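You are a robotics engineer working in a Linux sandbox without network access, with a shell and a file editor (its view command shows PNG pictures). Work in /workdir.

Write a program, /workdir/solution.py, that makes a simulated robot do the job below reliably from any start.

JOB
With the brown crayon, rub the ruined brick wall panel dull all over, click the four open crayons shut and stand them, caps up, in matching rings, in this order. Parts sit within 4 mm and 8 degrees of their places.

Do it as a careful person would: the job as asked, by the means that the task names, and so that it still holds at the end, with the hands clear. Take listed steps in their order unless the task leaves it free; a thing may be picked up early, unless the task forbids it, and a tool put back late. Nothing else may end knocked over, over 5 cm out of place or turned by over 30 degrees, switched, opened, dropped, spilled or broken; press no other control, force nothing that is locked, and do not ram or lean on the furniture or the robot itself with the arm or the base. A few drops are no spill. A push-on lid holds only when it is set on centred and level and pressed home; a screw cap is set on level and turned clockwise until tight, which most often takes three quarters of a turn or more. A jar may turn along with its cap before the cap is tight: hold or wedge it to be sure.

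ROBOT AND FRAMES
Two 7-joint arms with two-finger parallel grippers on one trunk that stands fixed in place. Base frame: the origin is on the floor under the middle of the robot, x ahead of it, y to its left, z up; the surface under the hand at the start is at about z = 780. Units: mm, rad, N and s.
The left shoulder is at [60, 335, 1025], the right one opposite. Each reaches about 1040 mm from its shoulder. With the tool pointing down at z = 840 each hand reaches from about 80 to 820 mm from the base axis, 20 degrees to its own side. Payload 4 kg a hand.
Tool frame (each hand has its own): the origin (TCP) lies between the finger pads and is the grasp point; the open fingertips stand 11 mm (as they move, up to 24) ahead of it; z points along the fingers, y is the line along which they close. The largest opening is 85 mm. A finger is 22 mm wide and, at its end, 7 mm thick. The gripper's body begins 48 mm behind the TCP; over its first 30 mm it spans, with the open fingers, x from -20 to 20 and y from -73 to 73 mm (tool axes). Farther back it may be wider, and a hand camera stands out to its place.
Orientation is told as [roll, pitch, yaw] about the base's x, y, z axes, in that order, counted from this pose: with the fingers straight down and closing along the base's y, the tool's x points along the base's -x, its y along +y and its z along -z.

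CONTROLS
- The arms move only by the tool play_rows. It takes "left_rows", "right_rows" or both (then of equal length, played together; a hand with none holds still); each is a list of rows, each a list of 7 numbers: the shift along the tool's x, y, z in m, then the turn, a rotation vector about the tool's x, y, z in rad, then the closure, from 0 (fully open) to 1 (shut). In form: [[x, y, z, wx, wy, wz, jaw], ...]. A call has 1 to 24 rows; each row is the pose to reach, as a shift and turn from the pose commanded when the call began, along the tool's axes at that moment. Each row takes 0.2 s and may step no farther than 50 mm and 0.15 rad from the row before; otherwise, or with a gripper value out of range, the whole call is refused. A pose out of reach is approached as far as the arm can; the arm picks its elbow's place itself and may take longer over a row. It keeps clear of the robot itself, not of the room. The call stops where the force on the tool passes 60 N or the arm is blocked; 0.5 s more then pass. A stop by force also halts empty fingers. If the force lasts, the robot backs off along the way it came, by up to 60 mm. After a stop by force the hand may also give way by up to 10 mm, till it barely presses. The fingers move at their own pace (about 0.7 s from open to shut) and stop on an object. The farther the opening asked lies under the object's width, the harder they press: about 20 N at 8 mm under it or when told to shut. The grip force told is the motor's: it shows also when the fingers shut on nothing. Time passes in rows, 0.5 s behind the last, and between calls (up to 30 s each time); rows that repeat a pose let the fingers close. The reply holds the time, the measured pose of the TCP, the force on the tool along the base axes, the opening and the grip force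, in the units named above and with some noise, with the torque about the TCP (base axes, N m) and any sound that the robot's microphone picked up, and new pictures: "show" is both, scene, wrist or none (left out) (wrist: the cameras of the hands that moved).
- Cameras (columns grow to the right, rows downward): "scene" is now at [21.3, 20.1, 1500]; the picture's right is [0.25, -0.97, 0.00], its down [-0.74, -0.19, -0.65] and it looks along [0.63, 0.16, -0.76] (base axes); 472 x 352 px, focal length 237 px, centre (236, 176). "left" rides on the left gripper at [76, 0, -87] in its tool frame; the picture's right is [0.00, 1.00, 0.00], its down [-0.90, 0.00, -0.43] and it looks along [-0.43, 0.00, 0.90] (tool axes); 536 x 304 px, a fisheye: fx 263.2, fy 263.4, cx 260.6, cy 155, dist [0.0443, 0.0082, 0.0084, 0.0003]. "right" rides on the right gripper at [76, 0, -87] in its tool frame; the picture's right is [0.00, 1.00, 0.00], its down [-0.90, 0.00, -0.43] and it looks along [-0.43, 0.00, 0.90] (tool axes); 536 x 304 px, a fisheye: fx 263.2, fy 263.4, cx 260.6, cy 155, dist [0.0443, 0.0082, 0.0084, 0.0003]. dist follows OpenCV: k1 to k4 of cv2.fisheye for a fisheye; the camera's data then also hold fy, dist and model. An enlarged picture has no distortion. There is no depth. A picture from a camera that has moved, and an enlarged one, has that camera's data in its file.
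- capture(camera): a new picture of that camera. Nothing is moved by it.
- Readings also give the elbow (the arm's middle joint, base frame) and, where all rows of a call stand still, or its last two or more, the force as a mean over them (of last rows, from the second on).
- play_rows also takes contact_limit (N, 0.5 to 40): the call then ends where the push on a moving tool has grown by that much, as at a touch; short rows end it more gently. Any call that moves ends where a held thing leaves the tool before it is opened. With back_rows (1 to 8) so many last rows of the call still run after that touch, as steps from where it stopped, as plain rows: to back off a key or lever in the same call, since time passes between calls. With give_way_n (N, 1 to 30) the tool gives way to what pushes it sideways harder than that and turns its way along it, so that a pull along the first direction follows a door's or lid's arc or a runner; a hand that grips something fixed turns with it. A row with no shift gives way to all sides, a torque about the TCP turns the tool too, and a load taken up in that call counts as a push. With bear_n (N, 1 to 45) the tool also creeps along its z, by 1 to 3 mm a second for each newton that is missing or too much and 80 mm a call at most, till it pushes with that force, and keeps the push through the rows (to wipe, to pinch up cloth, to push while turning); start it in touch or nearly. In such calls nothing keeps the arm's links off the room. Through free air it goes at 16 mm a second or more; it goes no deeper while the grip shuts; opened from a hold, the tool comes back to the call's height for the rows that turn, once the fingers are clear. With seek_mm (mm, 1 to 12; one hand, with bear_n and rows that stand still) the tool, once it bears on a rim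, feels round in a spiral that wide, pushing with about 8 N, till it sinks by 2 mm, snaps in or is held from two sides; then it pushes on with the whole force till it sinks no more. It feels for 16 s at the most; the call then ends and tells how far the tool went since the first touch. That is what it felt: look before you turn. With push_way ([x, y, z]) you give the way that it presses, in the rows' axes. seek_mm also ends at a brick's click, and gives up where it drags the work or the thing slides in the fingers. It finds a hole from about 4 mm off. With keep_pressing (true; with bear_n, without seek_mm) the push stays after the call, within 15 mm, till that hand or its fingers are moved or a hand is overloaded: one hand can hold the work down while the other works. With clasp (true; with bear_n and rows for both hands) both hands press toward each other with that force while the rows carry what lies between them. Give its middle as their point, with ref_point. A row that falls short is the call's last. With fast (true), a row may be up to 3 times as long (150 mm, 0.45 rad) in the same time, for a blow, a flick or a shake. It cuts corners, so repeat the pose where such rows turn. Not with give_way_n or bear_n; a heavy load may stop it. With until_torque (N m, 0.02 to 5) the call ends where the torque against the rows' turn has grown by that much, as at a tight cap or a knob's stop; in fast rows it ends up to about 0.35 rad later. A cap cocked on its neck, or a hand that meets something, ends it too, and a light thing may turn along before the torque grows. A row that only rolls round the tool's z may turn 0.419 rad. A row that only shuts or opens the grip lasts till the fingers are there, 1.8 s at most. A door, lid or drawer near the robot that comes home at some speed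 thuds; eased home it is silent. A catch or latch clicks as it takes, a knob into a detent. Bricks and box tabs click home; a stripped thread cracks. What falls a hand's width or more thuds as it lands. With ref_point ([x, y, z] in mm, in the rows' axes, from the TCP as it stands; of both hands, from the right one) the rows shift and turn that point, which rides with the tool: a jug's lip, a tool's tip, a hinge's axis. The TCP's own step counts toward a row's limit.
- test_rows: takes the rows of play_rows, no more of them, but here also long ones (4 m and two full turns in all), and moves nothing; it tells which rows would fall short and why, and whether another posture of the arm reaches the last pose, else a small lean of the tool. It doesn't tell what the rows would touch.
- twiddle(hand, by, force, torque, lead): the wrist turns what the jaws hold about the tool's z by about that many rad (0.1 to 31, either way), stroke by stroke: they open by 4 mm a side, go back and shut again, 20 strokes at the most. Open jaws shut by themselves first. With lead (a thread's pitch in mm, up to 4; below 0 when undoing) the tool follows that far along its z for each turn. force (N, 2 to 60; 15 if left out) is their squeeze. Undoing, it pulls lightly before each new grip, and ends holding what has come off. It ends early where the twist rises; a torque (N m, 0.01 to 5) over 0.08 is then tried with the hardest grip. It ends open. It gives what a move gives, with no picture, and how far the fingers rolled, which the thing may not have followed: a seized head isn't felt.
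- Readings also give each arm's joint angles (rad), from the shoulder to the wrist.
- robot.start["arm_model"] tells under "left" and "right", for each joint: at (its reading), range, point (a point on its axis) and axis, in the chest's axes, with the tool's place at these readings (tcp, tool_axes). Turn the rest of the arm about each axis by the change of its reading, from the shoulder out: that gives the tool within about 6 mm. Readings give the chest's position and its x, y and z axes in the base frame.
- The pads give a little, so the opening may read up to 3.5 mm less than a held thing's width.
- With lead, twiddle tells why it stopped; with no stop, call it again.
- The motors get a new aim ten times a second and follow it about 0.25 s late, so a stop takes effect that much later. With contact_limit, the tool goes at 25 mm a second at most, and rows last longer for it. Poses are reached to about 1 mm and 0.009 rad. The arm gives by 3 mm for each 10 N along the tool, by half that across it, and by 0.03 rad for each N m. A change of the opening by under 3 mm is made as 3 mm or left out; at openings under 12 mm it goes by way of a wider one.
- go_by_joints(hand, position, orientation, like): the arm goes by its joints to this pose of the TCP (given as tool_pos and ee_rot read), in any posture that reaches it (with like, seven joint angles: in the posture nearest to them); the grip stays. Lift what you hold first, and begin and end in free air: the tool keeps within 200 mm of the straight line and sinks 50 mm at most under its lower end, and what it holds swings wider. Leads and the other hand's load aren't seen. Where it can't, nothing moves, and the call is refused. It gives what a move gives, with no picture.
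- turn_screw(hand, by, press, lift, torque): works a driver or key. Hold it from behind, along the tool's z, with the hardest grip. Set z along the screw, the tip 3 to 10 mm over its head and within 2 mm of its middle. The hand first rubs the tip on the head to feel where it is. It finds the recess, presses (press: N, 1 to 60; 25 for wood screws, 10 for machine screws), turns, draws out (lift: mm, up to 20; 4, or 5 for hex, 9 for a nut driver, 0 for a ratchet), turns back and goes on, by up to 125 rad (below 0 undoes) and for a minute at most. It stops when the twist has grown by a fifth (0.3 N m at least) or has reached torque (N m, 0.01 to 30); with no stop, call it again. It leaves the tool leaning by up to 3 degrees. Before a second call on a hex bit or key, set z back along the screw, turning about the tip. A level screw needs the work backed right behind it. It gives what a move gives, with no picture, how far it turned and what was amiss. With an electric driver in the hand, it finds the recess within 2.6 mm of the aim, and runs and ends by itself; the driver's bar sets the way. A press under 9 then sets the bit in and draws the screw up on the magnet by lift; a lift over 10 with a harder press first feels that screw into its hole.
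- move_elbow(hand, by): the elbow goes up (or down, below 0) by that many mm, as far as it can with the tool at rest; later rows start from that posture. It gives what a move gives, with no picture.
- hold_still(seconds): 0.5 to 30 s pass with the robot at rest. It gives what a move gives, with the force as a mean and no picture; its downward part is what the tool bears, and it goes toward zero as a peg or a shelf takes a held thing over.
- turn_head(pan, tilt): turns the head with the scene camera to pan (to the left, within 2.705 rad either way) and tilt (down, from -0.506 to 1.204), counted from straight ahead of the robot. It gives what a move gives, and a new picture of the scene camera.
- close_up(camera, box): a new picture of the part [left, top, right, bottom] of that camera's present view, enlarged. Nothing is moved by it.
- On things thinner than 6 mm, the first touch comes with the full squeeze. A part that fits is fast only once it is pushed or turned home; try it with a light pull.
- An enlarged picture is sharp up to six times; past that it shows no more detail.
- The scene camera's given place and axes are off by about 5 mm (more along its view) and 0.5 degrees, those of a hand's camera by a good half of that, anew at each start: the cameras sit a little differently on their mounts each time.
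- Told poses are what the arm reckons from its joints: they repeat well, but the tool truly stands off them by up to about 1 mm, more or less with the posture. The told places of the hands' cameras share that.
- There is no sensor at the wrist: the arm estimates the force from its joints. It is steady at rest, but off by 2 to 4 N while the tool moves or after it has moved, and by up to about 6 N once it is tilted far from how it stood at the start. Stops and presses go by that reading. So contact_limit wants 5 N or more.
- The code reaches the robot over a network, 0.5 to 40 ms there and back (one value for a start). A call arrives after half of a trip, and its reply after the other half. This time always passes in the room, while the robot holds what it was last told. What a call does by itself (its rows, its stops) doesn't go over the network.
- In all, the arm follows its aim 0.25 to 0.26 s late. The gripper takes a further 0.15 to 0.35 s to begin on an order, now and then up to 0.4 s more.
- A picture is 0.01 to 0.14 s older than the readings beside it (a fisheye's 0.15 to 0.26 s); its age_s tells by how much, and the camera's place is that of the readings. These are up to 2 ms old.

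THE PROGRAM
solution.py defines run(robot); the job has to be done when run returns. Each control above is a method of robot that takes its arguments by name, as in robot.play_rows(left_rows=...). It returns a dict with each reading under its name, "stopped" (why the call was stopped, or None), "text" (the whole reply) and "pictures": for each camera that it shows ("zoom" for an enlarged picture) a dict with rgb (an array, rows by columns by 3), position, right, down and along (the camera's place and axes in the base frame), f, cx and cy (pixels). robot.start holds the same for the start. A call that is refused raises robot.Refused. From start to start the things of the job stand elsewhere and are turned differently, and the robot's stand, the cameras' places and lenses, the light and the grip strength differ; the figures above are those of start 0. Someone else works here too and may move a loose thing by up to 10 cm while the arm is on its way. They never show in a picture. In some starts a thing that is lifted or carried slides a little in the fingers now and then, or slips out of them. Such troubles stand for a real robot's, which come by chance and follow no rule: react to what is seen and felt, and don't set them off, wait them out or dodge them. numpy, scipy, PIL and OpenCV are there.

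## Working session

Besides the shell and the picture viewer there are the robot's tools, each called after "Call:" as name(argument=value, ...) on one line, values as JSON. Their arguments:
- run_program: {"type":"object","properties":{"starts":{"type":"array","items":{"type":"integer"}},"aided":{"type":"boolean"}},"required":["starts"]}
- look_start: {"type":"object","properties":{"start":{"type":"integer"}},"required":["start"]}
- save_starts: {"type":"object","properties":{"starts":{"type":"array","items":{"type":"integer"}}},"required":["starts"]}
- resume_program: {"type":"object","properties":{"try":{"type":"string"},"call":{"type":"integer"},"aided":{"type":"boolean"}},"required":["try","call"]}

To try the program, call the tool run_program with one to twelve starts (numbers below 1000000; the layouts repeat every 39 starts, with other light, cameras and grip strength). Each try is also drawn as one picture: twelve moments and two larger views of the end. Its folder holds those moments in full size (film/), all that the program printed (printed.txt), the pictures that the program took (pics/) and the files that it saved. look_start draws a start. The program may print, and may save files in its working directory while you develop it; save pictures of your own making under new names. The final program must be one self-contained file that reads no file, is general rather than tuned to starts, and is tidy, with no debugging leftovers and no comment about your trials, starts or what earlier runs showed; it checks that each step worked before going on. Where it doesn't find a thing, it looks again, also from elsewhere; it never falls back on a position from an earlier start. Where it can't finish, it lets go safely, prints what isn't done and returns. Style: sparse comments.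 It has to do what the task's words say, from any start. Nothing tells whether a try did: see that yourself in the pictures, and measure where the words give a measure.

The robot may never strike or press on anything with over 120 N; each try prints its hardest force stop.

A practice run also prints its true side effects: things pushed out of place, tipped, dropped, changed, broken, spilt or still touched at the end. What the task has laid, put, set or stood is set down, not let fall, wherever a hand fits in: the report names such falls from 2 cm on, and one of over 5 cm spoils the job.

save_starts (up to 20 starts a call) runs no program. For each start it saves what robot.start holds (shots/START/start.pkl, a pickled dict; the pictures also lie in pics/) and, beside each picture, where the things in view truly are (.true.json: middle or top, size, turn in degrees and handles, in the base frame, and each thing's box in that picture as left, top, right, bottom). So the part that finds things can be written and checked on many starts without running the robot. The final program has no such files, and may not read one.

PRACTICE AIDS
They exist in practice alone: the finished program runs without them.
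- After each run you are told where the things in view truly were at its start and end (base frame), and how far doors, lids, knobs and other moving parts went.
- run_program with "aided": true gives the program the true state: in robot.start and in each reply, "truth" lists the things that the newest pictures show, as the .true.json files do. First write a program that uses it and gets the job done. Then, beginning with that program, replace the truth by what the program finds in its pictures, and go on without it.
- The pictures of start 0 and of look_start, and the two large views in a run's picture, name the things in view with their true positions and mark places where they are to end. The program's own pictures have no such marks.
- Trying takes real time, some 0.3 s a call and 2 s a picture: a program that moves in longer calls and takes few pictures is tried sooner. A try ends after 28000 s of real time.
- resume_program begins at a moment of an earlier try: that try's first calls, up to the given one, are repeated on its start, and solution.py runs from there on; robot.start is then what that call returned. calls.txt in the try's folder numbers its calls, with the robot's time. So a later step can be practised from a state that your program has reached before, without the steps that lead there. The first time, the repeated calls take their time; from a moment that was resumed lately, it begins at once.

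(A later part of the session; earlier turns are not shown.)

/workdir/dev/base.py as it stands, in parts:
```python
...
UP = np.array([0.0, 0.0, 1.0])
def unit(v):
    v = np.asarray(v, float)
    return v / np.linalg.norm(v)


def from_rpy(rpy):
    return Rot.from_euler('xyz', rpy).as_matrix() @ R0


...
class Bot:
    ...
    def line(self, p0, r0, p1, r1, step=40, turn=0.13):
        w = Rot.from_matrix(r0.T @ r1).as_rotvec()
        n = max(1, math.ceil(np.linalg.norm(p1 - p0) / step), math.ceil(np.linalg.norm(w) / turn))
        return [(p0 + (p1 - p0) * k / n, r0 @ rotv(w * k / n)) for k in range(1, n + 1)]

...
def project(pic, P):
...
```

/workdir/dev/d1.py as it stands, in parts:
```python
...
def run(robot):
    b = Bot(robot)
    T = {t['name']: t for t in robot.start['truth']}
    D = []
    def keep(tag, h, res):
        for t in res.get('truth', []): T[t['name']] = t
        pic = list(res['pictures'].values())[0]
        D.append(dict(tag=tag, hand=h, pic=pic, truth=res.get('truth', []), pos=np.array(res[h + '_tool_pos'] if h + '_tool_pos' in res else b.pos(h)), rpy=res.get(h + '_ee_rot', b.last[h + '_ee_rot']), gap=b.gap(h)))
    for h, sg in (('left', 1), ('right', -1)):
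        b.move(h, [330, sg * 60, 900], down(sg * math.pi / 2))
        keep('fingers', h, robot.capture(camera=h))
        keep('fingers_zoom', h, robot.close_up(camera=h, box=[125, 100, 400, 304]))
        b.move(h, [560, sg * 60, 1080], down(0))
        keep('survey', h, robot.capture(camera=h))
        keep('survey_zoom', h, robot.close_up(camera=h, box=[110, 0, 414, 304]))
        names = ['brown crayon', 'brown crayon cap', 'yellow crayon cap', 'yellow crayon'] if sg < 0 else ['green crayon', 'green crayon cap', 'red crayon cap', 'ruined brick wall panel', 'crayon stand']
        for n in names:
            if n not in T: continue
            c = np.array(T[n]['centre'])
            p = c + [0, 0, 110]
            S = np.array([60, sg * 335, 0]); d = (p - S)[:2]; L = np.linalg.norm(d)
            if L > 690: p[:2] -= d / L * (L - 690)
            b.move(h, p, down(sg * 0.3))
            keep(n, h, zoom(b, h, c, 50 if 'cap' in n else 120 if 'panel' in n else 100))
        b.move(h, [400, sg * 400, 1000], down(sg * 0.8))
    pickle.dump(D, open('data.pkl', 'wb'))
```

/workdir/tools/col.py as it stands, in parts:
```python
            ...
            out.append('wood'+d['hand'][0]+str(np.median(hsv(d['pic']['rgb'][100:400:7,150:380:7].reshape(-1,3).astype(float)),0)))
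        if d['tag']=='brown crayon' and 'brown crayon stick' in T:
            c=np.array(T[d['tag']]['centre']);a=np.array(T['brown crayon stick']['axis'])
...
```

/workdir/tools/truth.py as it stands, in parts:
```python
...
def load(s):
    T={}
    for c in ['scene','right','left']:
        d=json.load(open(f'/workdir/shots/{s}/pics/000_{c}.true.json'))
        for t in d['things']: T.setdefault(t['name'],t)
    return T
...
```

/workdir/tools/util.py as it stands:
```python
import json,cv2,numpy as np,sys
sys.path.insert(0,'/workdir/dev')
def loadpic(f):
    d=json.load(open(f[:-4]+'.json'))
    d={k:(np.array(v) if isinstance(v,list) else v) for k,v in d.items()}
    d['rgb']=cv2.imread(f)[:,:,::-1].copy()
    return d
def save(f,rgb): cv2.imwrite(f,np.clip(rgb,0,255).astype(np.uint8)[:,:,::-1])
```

View /workdir/view/m.png

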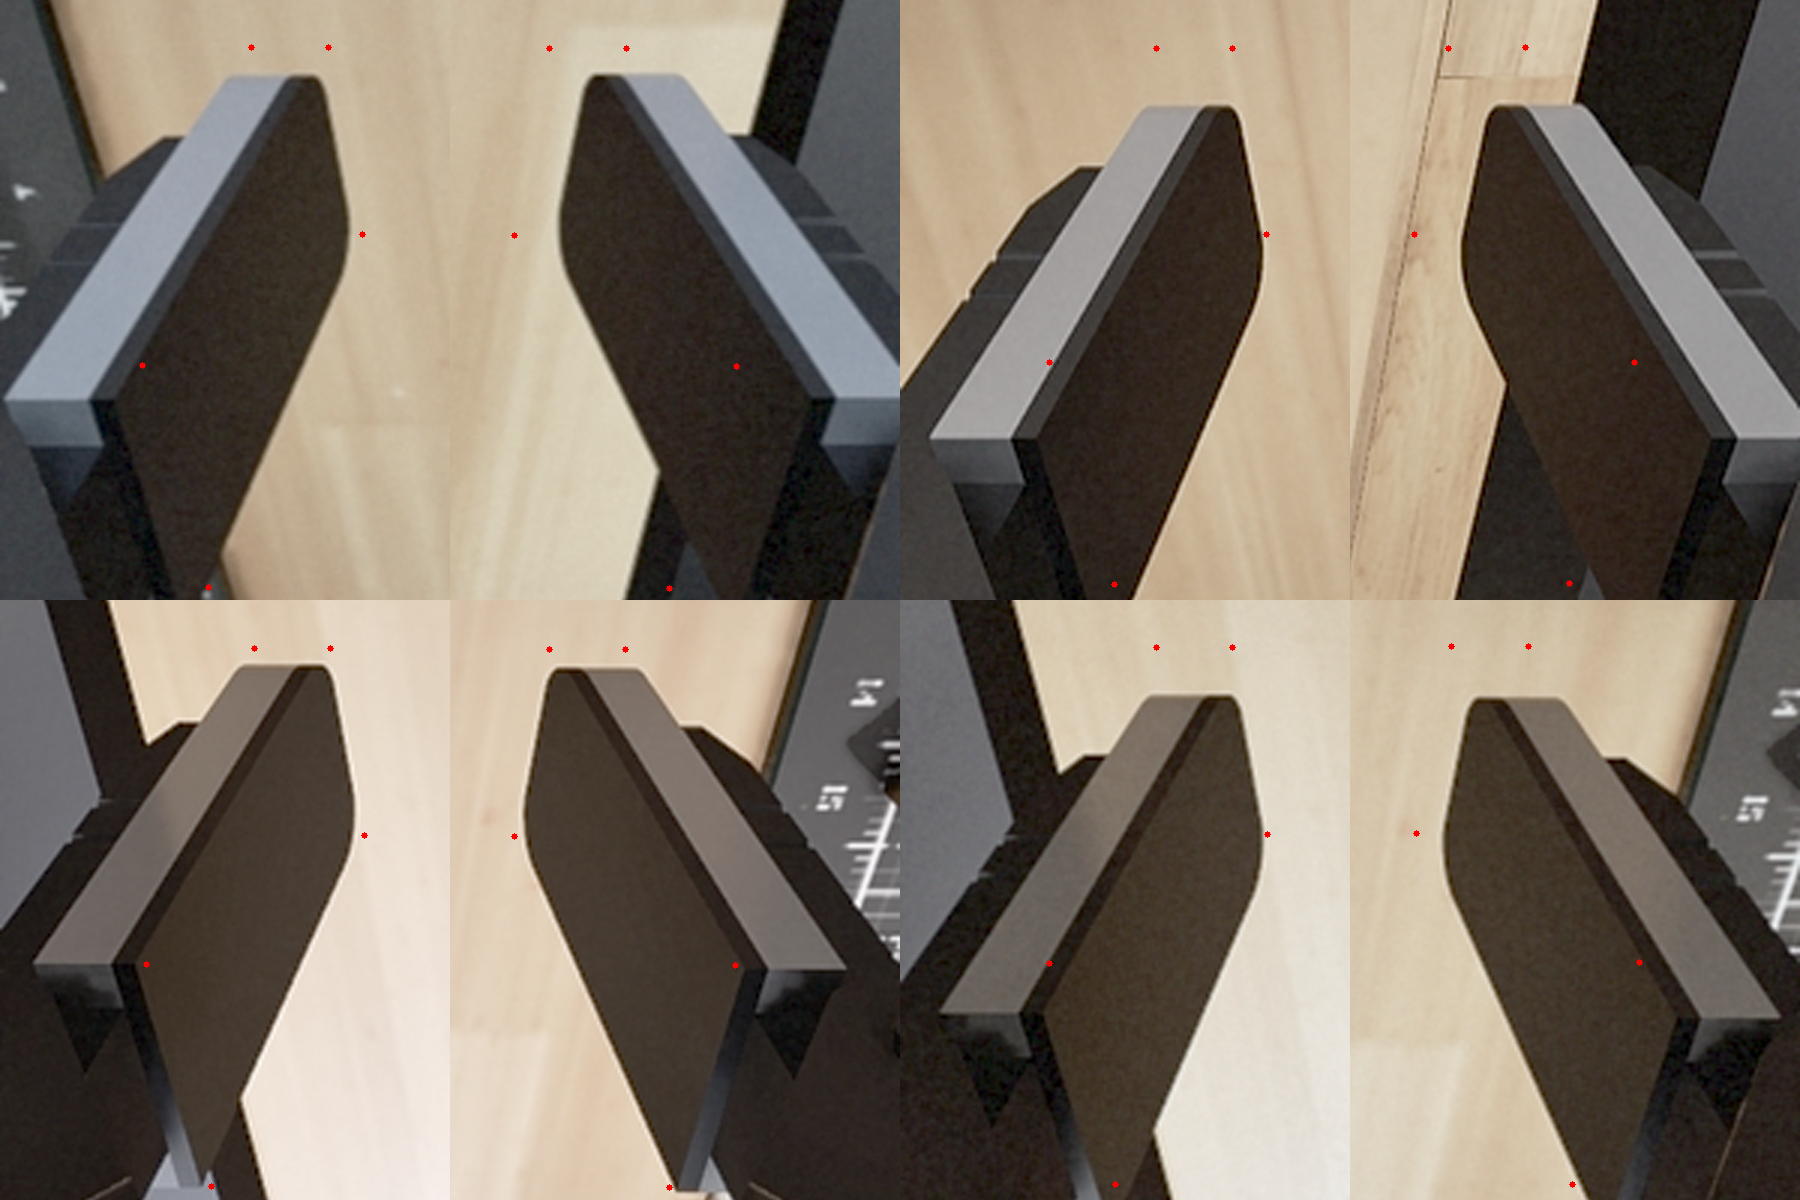

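```bash
cd /workdir/tools && cat > t1.py <<'E'
from util import *
from base import *
import pickle
ims=[]
D=pickle.load(open(f'/workdir/runs/015_start20/data.pkl','rb'))
def strip(pic,c,a,L=80,W=14,k=10):
    a=unit(a);n=np.cross(UP,a)
    s,t=np.meshgrid(np.arange(-L*k,L*k)/k,np.arange(-W*k,W*k)/k)
    uv=project(pic,c+s[...,None]*a+t[...,None]*n).astype(np.float32)
    im=cv2.remap(pic['rgb'],uv[...,0],uv[...,1],cv2.INTER_CUBIC)
    for x in range(-L,L,5):
        cv2.line(im,((x+L)*k,0),((x+L)*k,25 if x%10==0 else 12),(255,255,0),1)
        if x%10==0: cv2.putText(im,str(x),((x+L)*k+3,25),0,0.5,(255,255,0),1)
    return im
for d in D:
    T={t['name']:t for t in d['truth']}
    if d['tag'] in('brown crayon','green crayon'):
        c=np.array(T[d['tag']]['centre']);c[2]=793.5
        ims.append(strip(d['pic'],c,T[d['tag']+' stick']['axis']))
    if d['tag'] in('green crayon cap','yellow crayon cap'):
        c=np.array(T[d['tag']]['centre']);c[2]=793.5
        ims.append(strip(d['pic'],c,[0,-1,0]))
save('/workdir/view/m.png',np.vstack(ims))
E
python3 t1.py
```

```text
(no output)
```

View /workdir/view/m.png

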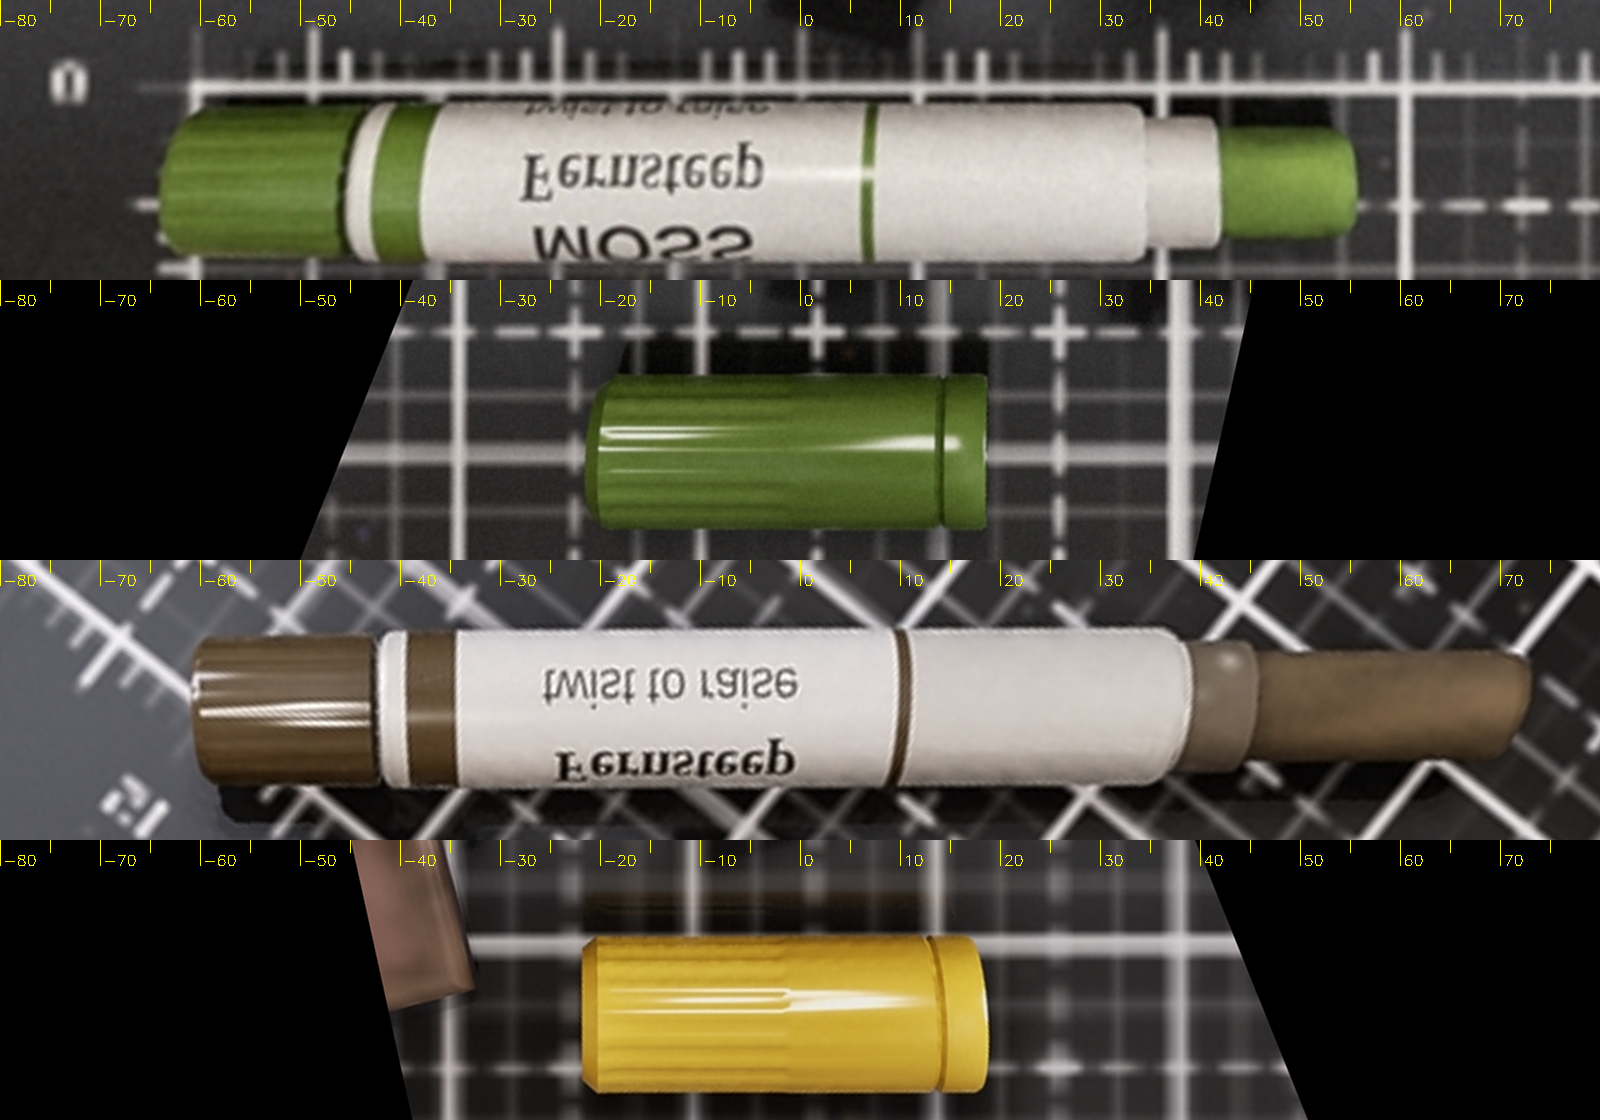

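```bash
mkdir -p /workdir/src && cd /workdir/src && cat > a_geometry.py <<'E'
"""Rub the brick panel with the brown crayon, cap the four crayons and stand them in their rings."""
import itertools
import math
from dataclasses import dataclass, replace

import cv2
import numpy as np
from scipy.optimize import least_squares
from scipy.spatial.transform import Rotation

X, Y, UP = np.eye(3)
COLOURS = ('brown', 'yellow', 'green', 'red')

# Heights in the base frame and sizes of the things, in mm.
TABLE, MAT = 780.0, 786.0
PANEL_HALF, PANEL_TOP = (73.0, 55.0), MAT + 7
STAND_TOP, RING_PITCH, RING_RADII = MAT + 48, 50.0, (9.3, 17.0)
RADIUS = 7.5
KNOB_END, SHOULDER, CAP_HALF = -61.0, 35.5, 20.0


class Trouble(Exception):
    """A step did not go as it should and has to be tried again."""


def unit(v):
    return np.asarray(v, float) / np.linalg.norm(v)


def turn(vector):
    return Rotation.from_rotvec(vector).as_matrix()


def level(angle):
    return np.array([math.cos(angle), math.sin(angle), 0.0])


def bearing(v):
    return math.atan2(v[1], v[0])


def flat(v):
    return np.array([v[0], v[1], 0.0])


def apart(a, b):
    return float(np.linalg.norm(np.asarray(a) - b))


def angle_between(a, b):
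    return math.acos(np.clip(unit(a) @ unit(b), -1, 1))


def frame(x, z):
    z = unit(z)
    x = unit(x - z * (x @ z))
    return np.column_stack([x, np.cross(z, x), z])


def ramp(v, zero, one):
    return np.clip((v - zero) / (one - zero), 0, 1)


@dataclass
class Rod:
    """A crayon ('open' or 'shut') or a 'cap'; its axis points to the tip or the cap's mouth."""
    colour: str
    kind: str
    centre: np.ndarray
    axis: np.ndarray

    @property
    def name(self):
        return self.colour + (' cap' if self.kind == 'cap' else ' crayon')

    @property
    def span(self):
        if self.kind == 'cap':
            return -CAP_HALF, CAP_HALF
        if self.kind == 'shut':
            return KNOB_END, SHOULDER + 2 * CAP_HALF
        return KNOB_END, 70.5 if self.colour == 'brown' else 56.5

    @property
    def sections(self):
        """(from, to, radius, tint) along the axis."""
        back, front = self.span
        if self.kind == 'cap':
            return [(back, front, RADIUS, self.colour)]
        body = [(back, -43.0, 7.15, self.colour), (-35.0, SHOULDER, RADIUS, 'white')]
        if self.kind == 'shut':
            return body + [(SHOULDER, front, RADIUS, self.colour)]
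        return body + [(42.5, front, 5.2, self.colour)]

    @property
    def upright(self):
        return abs(self.axis[2]) > 0.7

    def at(self, s):
        return self.centre + np.multiply.outer(s, self.axis)

    def carried(self, R, p):
        return replace(self, centre=R @ self.centre + p, axis=R @ self.axis)


@dataclass
class Panel:
    centre: np.ndarray
    angle: float

    def at(self, u, v):
        """Point of the top: u along its length, to the robot's left; v across, away from the robot."""
        return (self.centre + np.multiply.outer(u, level(self.angle))
                + np.multiply.outer(v, level(self.angle - math.pi / 2)))
E
cat > b_vision.py <<'E'


# ---------------------------------------------------------------- pictures

class View:
    """A picture together with its camera."""

    def __init__(self, picture, shift=0.0):
        self.data = picture
        self.rgb = np.asarray(picture['rgb'], np.float32) / 255
        self.eye = np.asarray(picture['position'], float) + shift
        self.axes = np.array([picture[k] for k in ('right', 'down', 'along')], float)
        self.tints = {}

    def pixel(self, points):
        return project(self.data, (points - self.eye) @ self.axes.T)

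    def sees(self, points, margin=2):
        uv = self.pixel(points)
        return np.all((uv >= margin) & (uv <= np.array(self.rgb.shape[1::-1]) - 1 - margin), -1)

    def sample(self, image, points):
        uv = self.pixel(points).astype(np.float32)
        count = uv[..., 0].size
        grid = np.resize(uv, (-(-count // 512), 512, 2))
        values = cv2.remap(image, grid, None, cv2.INTER_LINEAR)
        return values.reshape(-1, *image.shape[2:])[:count].reshape(uv.shape[:-1] + image.shape[2:])

    def tint(self, name):
        """How much each pixel is of that colour, from 0 to 1."""
        if not self.tints:
            hue, sat, val = cv2.split(cv2.cvtColor(cv2.GaussianBlur(self.rgb, (0, 0), 0.6), cv2.COLOR_RGB2HSV))
            hue = (hue + 180) % 360 - 180
            lit = ramp(val, 0.04, 0.10)
            dim = ramp(val / np.percentile(val, 97), 0.68, 0.52)
            self.tints = {
                'red': ramp(hue, -15, -5) * ramp(hue, 22, 15) * ramp(sat, 0.50, 0.66) * lit,
                'yellow': ramp(hue, 34, 40) * ramp(hue, 64, 56) * ramp(sat, 0.46, 0.60) * ramp(val, 0.25, 0.4),
                'green': ramp(hue, 55, 65) * ramp(hue, 130, 110) * ramp(sat, 0.25, 0.42) * lit,
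                'brown': ramp(hue, 15, 22) * ramp(hue, 50, 42) * ramp(sat, 0.20, 0.36) * dim * lit,
                'white': ramp(sat, 0.30, 0.18) * ramp(val, 0.32, 0.5),
                'brick': ramp(hue, -15, -5) * ramp(hue, 25, 19) * ramp(sat, 0.18, 0.32) * lit,
                'warm': ramp(hue, -15, -5) * ramp(hue, 62, 52) * ramp(sat, 0.12, 0.34) * lit,
                'dark': ramp(val, 0.5, 0.35) * ramp(sat, 0.4, 0.25),
            }
        return self.tints[name]

    def shade(self, name, points):
        return self.sample(self.tint(name), points)

    def spots(self, name, z, size, area, count):
        """The places at height z, within area, where most of that colour gathers."""
        step = size / 6
        xs, ys = np.arange(area[0], area[1], step), np.arange(area[2], area[3], step)
        grid = np.stack([*np.meshgrid(xs, ys), np.full((len(ys), len(xs)), z)], -1)
        mass = cv2.GaussianBlur(self.shade(name, grid), (0, 0), 2)
        mass -= 0.7 * cv2.GaussianBlur(mass, (0, 0), 7)
        peaks = np.argwhere((mass == cv2.dilate(mass, np.ones((9, 9)))) & (mass > 0.12))
        return [grid[i, j] for i, j in sorted(peaks, key=lambda k: -mass[k[0], k[1]])[:count]]

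    def floor(self, point):
        """Height of what a thing at that point lies on: the dark mat or the table."""
        around = flat(point) + MAT * UP + np.array([25 * level(a) for a in np.arange(0, 6.28, 0.1)])
        around = around[self.sees(around)]
        return MAT if len(around) and self.shade('dark', around).mean() > 0.25 else TABLE


def project(camera, points):
    """Pixels of points given in the camera's axes."""
    x, y, z = np.moveaxis(points, -1, 0)
    if camera.get('model') == 'fisheye':
        r = np.maximum(np.hypot(x, y), 1e-9)
        t = np.arctan2(r, z)
        scale = t * np.polyval([*camera['dist'][::-1], 1], t * t) / r
    else:
        scale = 1 / np.maximum(z, 1.0)
    return np.stack([camera['cx'] + camera['f'] * x * scale,
                     camera['cy'] + camera.get('fy', camera['f']) * y * scale], -1)


def climb(score, x, steps, rounds=4):
    """Maximise score by coordinate steps that halve from round to round."""
    x, steps = np.array(x, float), np.array(steps, float)
    best = score(x)
    for _ in range(rounds):
        for _ in range(10):
            trials = [x + sign * step for step in np.diag(steps) for sign in (1, -1)]
            scores = [score(t) for t in trials]
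            if max(scores) <= best:
                break
            best, x = max(scores), trials[int(np.argmax(scores))]
        steps /= 2
    return best, x


def fit_edges(views, outline, spread, reaches, feature=lambda view: view.rgb):
    """Fit a model's outline to the edges in the views.

    outline(x, view) gives points, outward normals and half-runs along the edge; x starts at zero and
    spread tells how far it may go. Returns x and the share of the outline that lies on an edge.
    """
    x = np.zeros(len(spread))
    for reach in reaches:
        offsets = np.linspace(-reach, reach, 41)
        found = []
        for view in views:
            points, normals, runs = outline(x, view)
            probes = (points[:, None, None] + offsets[:, None, None] * normals[:, None, None]
                      + np.linspace(-1, 1, 7)[:, None] * runs[:, None, None])
            profile = view.sample(feature(view), probes).mean(2).reshape(len(points), len(offsets), -1)
            rise = np.linalg.norm(profile[:, 4:] - profile[:, :-4], axis=-1) * (1 - 0.5 * (offsets[2:-2] / reach) ** 2)
            rise = cv2.GaussianBlur(rise, (5, 1), 1)
            k = np.clip(rise.argmax(1), 1, rise.shape[1] - 2)
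            before, peak, after = (rise[np.arange(len(k)), k + d] for d in (-1, 0, 1))
            bend = np.minimum(before - 2 * peak + after, -1e-6)
            offset = offsets[k + 2] + np.clip((before - after) / (2 * bend), -1, 1) * reach / 20
            weight = np.sqrt(ramp(np.ptp(profile, axis=1).max(1), 0.03, 0.2)) * view.sees(probes).all((1, 2))
            along = view.pixel(points + runs) - view.pixel(points - runs)
            across = along[:, ::-1] * [1, -1] / np.linalg.norm(along, axis=1, keepdims=True)
            per_mm = view.data['f'] / np.linalg.norm(points - view.eye, axis=1, keepdims=True)
            found.append((view, view.pixel(points + offset[:, None] * normals), across / per_mm, weight))

        def misses(x):
            return np.concatenate([((v.pixel(outline(x, v)[0]) - uv) * n).sum(1) for v, uv, n, _ in found])

        weights = np.concatenate([w for *_, w in found])

        def residuals(x):
            miss = misses(x) / (reach / 8)
            return np.r_[weights * np.sign(miss) * np.sqrt(np.log1p(miss ** 2)), x / spread]

        x = least_squares(residuals, x, x_scale=spread, max_nfev=15).x
    return x, float(np.mean((np.abs(misses(x)) < reach / 3) * (weights > 0.4)))


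def finger_shift(view, p, R, gap):
    """Where the hand's camera truly sits, in the tool's axes, from the outline of the open pads."""
    rows = []
    for side in (1, -1):
        face = side * gap / 2
        rows += [([9.2, face + side * d, 9.1], [0.84, 0, 0.54], [0, 0.6, 0]) for d in (1.5, 3, 4.5, 6)]
        rows += [([d, face, 9.8], [0, -side, 0], [1, 0, 0]) for d in (-6, -3, 0, 3, 6)]
        rows += [([-11, face, d], [0, -side, 0], [0, 0, 1]) for d in (3, 0, -3, -6, -9)]
    points, normals, runs = (np.array(column, float) @ R.T for column in zip(*rows))
    points += p

    def contrast(x):
        inner, outer = (view.sample(view.rgb, points - R @ x + d * normals).sum(1) for d in (-0.8, 0.8))
        return np.minimum(outer - inner, 0.6).mean()

    start = max(itertools.product(range(-6, 7), range(-4, 5), (-3, 0, 3)), key=lambda x: contrast(np.array(x)))
    x, share = fit_edges([view], lambda x, _: (points - R @ (start + x), normals, runs), [4.0] * 3, (2.0, 1.2))
    return start + x, share


# ---------------------------------------------------------------- crayons and caps

def facing(rod, eye):
    """Unit vectors across the rod: toward the eye, and to the side as the eye sees it."""
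    side = unit(np.cross(rod.axis, eye - rod.centre))
    return np.cross(side, rod.axis), side


def end_arc(rod, eye, s, way, radius, angles):
    near, side = facing(rod, eye)
    if way * rod.axis @ (eye - rod.at(s)) > 0:
        near = -near
    cos, sin = np.cos(angles)[:, None], np.sin(angles)[:, None]
    return rod.at(s) + radius * (cos * near + sin * side), cos * side - sin * near


def likeness(view, rod, margin=2.0, hidden=None):
    """How well the picture shows the rod's colours there, and not around it."""
    near, side = facing(rod, view.eye)
    angles = np.array([-1.0, -0.45, 0.0, 0.45, 1.0])
    ring = np.cos(angles)[:, None] * near + np.sin(angles)[:, None] * side
    scores = []
    for a, b, radius, tint in rod.sections:
        s = np.linspace(a + 0.7, b - 0.7, 12)
        if hidden is not None:
            s = s[(s < hidden[0]) | (s > hidden[1])]
        if len(s) < 3:
            continue
        inside = (rod.at(s)[:, None] + radius * ring).reshape(-1, 3)
        outside = [rod.at(s) + way * (radius + margin) * side for way in (1, -1)]
        for end, way in zip(rod.span, (-1, 1)):
            if end in (a, b) and (hidden is None or not hidden[0] < end < hidden[1]):
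                outside += [end_arc(rod, view.eye, end + way * d * margin, way, radius, angles)[0] for d in (0.5, 1)]
        shade = view.shade(tint, np.vstack([inside, *outside]))
        inner, outer = shade[:len(inside)].mean(), shade[len(inside):].mean()
        scores.append(inner - (0.3 if tint == 'white' else 1.0) * outer)
    return (np.mean(scores) + min(scores)) / 2 if scores else 0.0


def rod_outline(rod, eye, stations, ends):
    """Silhouette of the rod at those places along it, and of the ends named by -1 and 1."""
    near, side = facing(rod, eye)
    s, radius = np.array(stations).T
    lean = (radius / (near @ (eye - rod.centre)))[:, None]
    parts = [(rod.at(s) + radius[:, None] * (way * side * np.sqrt(1 - lean ** 2) + lean * near),
              np.tile(way * side, (len(s), 1)), np.tile(1.4 * rod.axis, (len(s), 1))) for way in (1, -1)]
    for way in ends:
        radius = rod.sections[-(way > 0)][2] - 0.8
        points, runs = end_arc(rod, eye, rod.span[way > 0], way, radius, np.linspace(-0.6, 0.6, 5))
        parts.append((points, np.tile(way * rod.axis, (5, 1)), 0.7 * runs))
    return [np.vstack(column) for column in zip(*parts)]


def groove_side(view, cap):
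    """Above zero where the picture shows the groove by the end that the axis points to."""
    near, side = facing(cap, view.eye)
    angles = np.linspace(-1.0, 1.0, 15)
    ring = RADIUS * (np.cos(angles)[:, None] * near + np.sin(angles)[:, None] * side)
    depths = []
    for way in (1, -1):
        s = way * np.arange(12.0, 18.6, 0.125)
        light = np.log(view.sample(view.rgb, cap.at(s)[:, None] + ring).sum(-1) + 0.05)
        dip = np.minimum(light[:-16], light[16:]) - light[8:-8]
        depths.append(np.median(dip, axis=1).max())
    return depths[0] - depths[1]


def find_rod(view, colour, kind, area):
    """The likeliest resting place of that crayon or cap within the area, with its score."""
    def posed(x, z, upright):
        return Rod(colour, kind, np.array([x[0], x[1], z]), -UP if upright else level(x[2] / 60))

    model = Rod(colour, kind, np.zeros(3), X)
    marks = [(a + b) / 2 for a, b, _, tint in model.sections if tint == colour]
    trials = []
    for spot in view.spots(colour, MAT + RADIUS, 15, area, 14):
        floor = view.floor(spot)

        def lifted(z):
            return spot + (view.eye - spot) * (z - spot[2]) / (view.eye[2] - spot[2])

        z = floor + RADIUS
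        tried = []
        for angle in np.radians(np.arange(0, 180 if kind == 'cap' else 360, 15 if kind == 'cap' else 6)):
            for mark in marks:
                x = [*(lifted(z) - mark * level(angle))[:2], 60 * angle]
                tried.append((likeness(view, posed(x, z, False), 3.5), x, z, False))
        trials += sorted(tried, key=lambda t: -t[0])[:2]
        if kind == 'cap':
            x = [*lifted(floor + CAP_HALF + 6)[:2], 0]
            trials.append((likeness(view, posed(x, floor + CAP_HALF, True), 3.5), x, floor + CAP_HALF, True))
    best = (0.0, None)
    for _, x, z, upright in sorted(trials, key=lambda t: -t[0])[:8]:
        _, x = climb(lambda x: likeness(view, posed(x, z, upright), 3.0), x, [4, 4, 4], 2)
        score, x = climb(lambda x: sum(likeness(view, posed(x, z, upright), m) for m in (0.7, 2.0)) / 2, x, [1, 1, 1], 3)
        rod = posed(x, z, upright)
        if kind == 'cap' and not upright:
            score -= max(barrel_beyond(view, rod, way) for way in (1, -1))
        if score > best[0]:
            best = (score, rod)
    return best


def barrel_beyond(view, cap, way):
    """Above zero where a would-be cap runs on into a white barrel with a coloured far end."""
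    white = view.shade('white', cap.at(way * np.linspace(28, 70, 15)) + RADIUS * UP).mean()
    far = view.shade(cap.colour, cap.at(way * np.linspace(75, 120, 15)) + RADIUS * UP).mean()
    return ramp(white, 0.5, 0.75) * ramp(far, 0.05, 0.2)
E
cat > ../tools/ev1.py <<'E'
import sys,pickle,time
sys.path.insert(0,'/workdir/tools')
src=''.join(open('/workdir/src/'+f).read() for f in ('a_geometry.py','b_vision.py'))
exec(src)
from base import from_rpy
np.set_printoptions(precision=2,suppress=True,linewidth=170)
for s in (0,2,5,8,17,20,23,33):
    D=pickle.load(open(f'/workdir/runs/015_start{s}/data.pkl','rb'))
    sh={}
    for d in D:
        R=from_rpy(d['rpy']);h=d['hand']
        T={t['name']:t for t in d['truth']}
        if d['tag']=='fingers_zoom':
            t0=time.time();sh[h],q=finger_shift(View(d['pic']),d['pos'],R,d['gap']); print(s,h,'shift',sh[h],round(q,2),round(time.time()-t0,2))
        n=d['tag']
        if n in T and ('crayon' in n) and 'stand' not in n:
            v=View(d['pic'],R@sh[h]); c=np.array(T[n]['centre']); t0=time.time()
            sc,r=find_rod(v,n.split()[0],'cap' if 'cap' in n else 'open',(c[0]-90,c[0]+90,c[1]-90,c[1]+90))
            print('    ',n,round(sc,2),r and R.T@(r.centre-c),r and round(math.degrees(bearing(r.axis)),1),r and r.upright,round(groove_side(v,r),2) if r and 'cap' in n and not r.upright else '',round(time.time()-t0,2))
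E
cd ../tools && python3 -c "import util" && PYTHONPATH=/workdir/dev python3 ev1.py
```

```text
Traceback (most recent call last):
  File "/workdir/tools/ev1.py", line 4, in <module>
    exec(src)
    ~~~~^^^^^
  File "<string>", line 6, in <module>
ModuleNotFoundError: No module named 'cv2'
```

```bash
cd /workdir/tools && echo $PYTHONPATH && sed -i "s#sys.path.insert(0,'/workdir/tools')#sys.path[:0]=['/workdir/tools','/workdir/dev']#" ev1.py && python3 ev1.py
```

```text
0 left shift [-3.07 -1.38  3.81] 1.0 0.04
     green crayon 0.88 [-0.64 -0.47  0.5 ] -90.0 False  0.42
     green crayon cap 0.98 [-1.88  0.98  0.49] 89.5 False -0.64 0.2
     red crayon cap 0.97 [-1.36 -0.68  0.51] 90.2 False -0.48 0.2
0 right shift [ 2.6  -0.91 -3.51] 0.86 0.04
     brown crayon 0.74 [-1.3   1.87  0.5 ] 50.1 False  0.82
     brown crayon cap 0.91 [-2.45  0.22 -0.01] -180.0 True  0.16
     yellow crayon cap 0.97 [-2.56  1.05  0.49] 89.3 False -0.3 0.34
     yellow crayon 0.88 [-2.91 -0.93  0.5 ] -90.5 False  0.53
2 left shift [-2.9   0.34 -0.05] 1.0 0.03
     green crayon 0.82 [-1.47  1.38  0.51] -90.2 False  0.34
     green crayon cap 0.97 [-2.37  0.06  0.5 ] 91.9 False -0.56 0.22
     red crayon cap 0.96 [-2.96 -1.43  0.49] 89.0 False -0.43 0.19
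2 right shift [ 0.28  0.72 -1.78] 0.96 0.05
     brown crayon 0.48 [-0.73 -3.03  0.51] 50.9 False  0.67
     brown crayon cap 0.82 [-1.59  0.47  0.01] -180.0 True  0.21
     yellow crayon cap 0.93 [-3.66  0.88  0.49] 90.0 False -0.34 0.35
     yellow crayon 0.71 [-4.18 -0.8   0.49] -90.0 False  0.76
5 left shift [-0.07 -1.94  4.44] 0.93 0.04
     green crayon 0.91 [-0.86  0.26  0.5 ] -89.5 False  0.37
     green crayon cap 0.98 [-0.72 -0.22  0.5 ] 91.9 False -0.6 0.16
     red crayon cap 0.98 [-1.86 -1.62  0.49] 89.8 False -0.51 0.14
5 right shift [ 0.27 -0.15  1.5 ] 0.89 0.04
     brown crayon 0.79 [-2.73  1.14  0.49] 50.4 False  0.96
     brown crayon cap 0.77 [-4.22  1.21 -0.02] -180.0 True  0.33
     yellow crayon cap 0.98 [-3.73  0.64  0.52] 89.5 False -0.33 0.33
     yellow crayon 0.84 [-0.75  1.8   0.5 ] -90.0 False  0.68
8 left shift [ 2.44 -0.47  2.31] 1.0 0.04
     green crayon 0.89 [-1.43 -0.45  0.51] -89.8 False  0.39
     green crayon cap 0.96 [-1.27 -0.13  0.5 ] 92.1 False -0.51 0.14
     red crayon cap 0.96 [-2.89 -1.67  0.5 ] 90.2 False -0.46 0.18
8 right shift [-0.73  0.66 -3.  ] 0.86 0.06
     brown crayon 0.67 [-1.    1.17  0.51] 50.7 False  1.1
     brown crayon cap 0.84 [-14.74  13.77  12.62] 3.6 False 0.1 0.52
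     yellow crayon cap 0.76 [-4.38  1.82  0.52] 85.9 False -0.17 0.28
     yellow crayon 0.28 [46.75 -4.84  0.42] 38.6 False  0.48
17 left shift [-1.55 -3.65  5.84] 1.0 0.04
     green crayon 0.84 [-0.71 -0.22  0.51] -90.0 False  0.35
     green crayon cap 0.98 [-0.96 -0.3   0.49] 90.0 False -0.6 0.13
     red crayon cap 0.96 [0.  0.  0.5] 91.2 False -0.4 0.13
17 right shift [-3.64 -0.87  0.83] 1.0 0.04
     brown crayon 0.76 [-1.06  0.12  0.5 ] 51.1 False  0.73
     brown crayon cap 0.89 [-2.21  1.35 -0.  ] -180.0 True  0.28
     yellow crayon cap 0.97 [-2.34  1.76  0.5 ] 89.7 False -0.33 0.34
     yellow crayon 0.85 [-2.46  0.49  0.5 ] -90.0 False  0.52
20 left shift [ 3.16  0.52 -4.31] 1.0 0.04
     green crayon 0.85 [-2.68  0.22  0.52] -90.0 False  0.32
     green crayon cap 0.98 [-1.66  0.27  0.49] 92.1 False -0.57 0.19
     red crayon cap 0.97 [-2.68  0.22  0.49] 89.5 False -0.44 0.21
20 right shift [-0.91  0.09 -0.64] 1.0 0.05
     brown crayon 0.78 [-0.28  1.42  0.49] 50.6 False  0.76
     brown crayon cap 0.77 [-3.59  1.03 -0.01] -180.0 True  0.27
     yellow crayon cap 0.95 [-3.88  3.55  0.48] 89.8 False -0.33 0.27
     yellow crayon 0.87 [-1.84  0.82  0.51] -90.2 False  0.51
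23 left shift [ 5.24  0.12 -4.01] 1.0 0.07
     green crayon 0.88 [-1.07 -1.63  0.5 ] -90.0 False  0.36
     green crayon cap 0.97 [-2.07 -0.91  0.51] 91.7 False -0.55 0.14
     red crayon cap 0.96 [-2.39 -0.73  0.5 ] 89.2 False -0.43 0.17
23 right shift [-2.33  2.19  3.91] 0.86 0.04
     brown crayon 0.78 [-0.64 -1.07  0.5 ] 51.1 False  0.85
     brown crayon cap 0.88 [-0.85  0.23 -0.  ] -180.0 True  0.23
     yellow crayon cap 0.95 [-2.46  0.51  0.49] 89.3 False -0.32 0.34
     yellow crayon 0.54 [0.89 2.08 0.5 ] -89.5 False  0.47
33 left shift [-1.21  0.29 -0.32] 1.0 0.04
     green crayon 0.88 [0.79 2.59 0.5 ] -90.0 False  0.45
     green crayon cap 0.97 [-0.99 -2.67  0.51] 89.2 False -0.57 0.17
     red crayon cap 0.97 [-5.21  0.72  0.48] 90.0 False -0.39 0.19
33 right shift [ 0.74 -0.97  1.87] 1.0 0.04
     brown crayon 0.78 [0.6  2.06 0.48] 50.1 False  0.73
     brown crayon cap 0.89 [-0.82  1.56  0.01] -180.0 True  0.24
     yellow crayon cap 0.98 [-1.38  1.47  0.5 ] 90.2 False -0.3 0.4
     yellow crayon 0.85 [-1.46  1.23  0.5 ] -90.2 False  0.6
```

```bash
cd /workdir/tools && cat > ev2.py <<'E'
import sys,pickle,time
sys.path[:0]=['/workdir/tools','/workdir/dev']
exec(''.join(open('/workdir/src/'+f).read() for f in ('a_geometry.py','b_vision.py')))
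from base import from_rpy
np.set_printoptions(precision=2,suppress=True,linewidth=170)
import glob,json
# compare true boxes in start pictures with projections: solve mount + focal
for s in (0,2,5,8,17,20,23,33):
    D=pickle.load(open(f'/workdir/runs/015_start{s}/data.pkl','rb'))
    for h in ('left','right'):
        out=[]
        for d in D:
            if d['hand']!=h: continue
            R=from_rpy(d['rpy'])
            if d['tag']=='fingers_zoom':
                sh,q=finger_shift(View(d['pic']),d['pos'],R,d['gap']); al=sh@[-0.43,0,0.9]
            if d['tag'] in('survey_zoom','green crayon','yellow crayon','brown crayon','ruined brick wall panel'):
                v=View(d['pic']); T={t['name']:t for t in d['truth']}
                c=flat(v.eye+v.axes[2]*(v.eye[2]-786)/-v.axes[2][2])+786*UP
                xs=np.arange(-160,160,0.5)
                G=c+xs[None,:,None]*Y+xs[:,None,None]*X
                im=v.sample(v.rgb,G).mean(-1); dark=cv2.blur(cv2.erode(im,np.ones((15,15))),(21,21))
                m=(dark<0.33)&v.sees(G,10)
                hp=cv2.morphologyEx(im,cv2.MORPH_TOPHAT,np.ones((7,7)))*m
                prof=hp.sum(0); prof-=cv2.blur(prof[None],(40,1))[0]
                P=np.arange(23,28,0.01)
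                A=[sum(abs((prof*np.exp(2j*np.pi*k*xs/p)).sum())**2 for k in (1,2,4)) for p in P]
                out.append((d['tag'][:6],round(v.eye[2]-786),round(P[int(np.argmax(A))],2)))
        print(s,h,round(al,1),[(a,int(b),float(c)) for a,b,c in out])
E
python3 ev2.py
```

```text
0 left 4.7 [('survey', 381, 25.72), ('green ', 207, 26.11), ('ruined', 202, 26.0)]
0 right -4.3 [('survey', 382, 25.18), ('brown ', 205, 25.33), ('yellow', 206, 25.06)]
2 left 1.2 [('survey', 382, 25.49), ('green ', 206, 25.74), ('ruined', 201, 25.69)]
2 right -1.7 [('survey', 382, 25.54), ('brown ', 205, 25.6), ('yellow', 206, 25.67)]
5 left 4.0 [('survey', 382, 25.8), ('green ', 205, 26.03), ('ruined', 200, 25.97)]
5 right 1.2 [('survey', 381, 25.65), ('brown ', 205, 25.78), ('yellow', 205, 25.64)]
8 left 1.0 [('survey', 382, 25.55), ('green ', 206, 25.85), ('ruined', 202, 25.63)]
8 right -2.4 [('survey', 295, 25.28), ('brown ', 291, 25.24), ('yellow', 267, 25.15)]
17 left 5.9 [('survey', 382, 25.72), ('green ', 205, 26.44), ('ruined', 202, 26.11)]
17 right 2.3 [('survey', 344, 25.61), ('brown ', 206, 25.55), ('yellow', 205, 25.61)]
20 left -5.2 [('survey', 382, 25.18), ('green ', 204, 25.22), ('ruined', 202, 25.07)]
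20 right -0.2 [('survey', 382, 25.41), ('brown ', 204, 25.28), ('yellow', 205, 25.49)]
23 left -5.9 [('survey', 383, 25.21), ('green ', 205, 25.15), ('ruined', 202, 25.1)]
23 right 4.5 [('survey', 382, 25.82), ('brown ', 206, 26.1), ('yellow', 206, 26.07)]
33 left 0.2 [('survey', 383, 25.51), ('green ', 204, 25.2), ('ruined', 201, 25.4)]
33 right 1.4 [('survey', 382, 25.54), ('brown ', 205, 25.71), ('yellow', 206, 25.88)]
```

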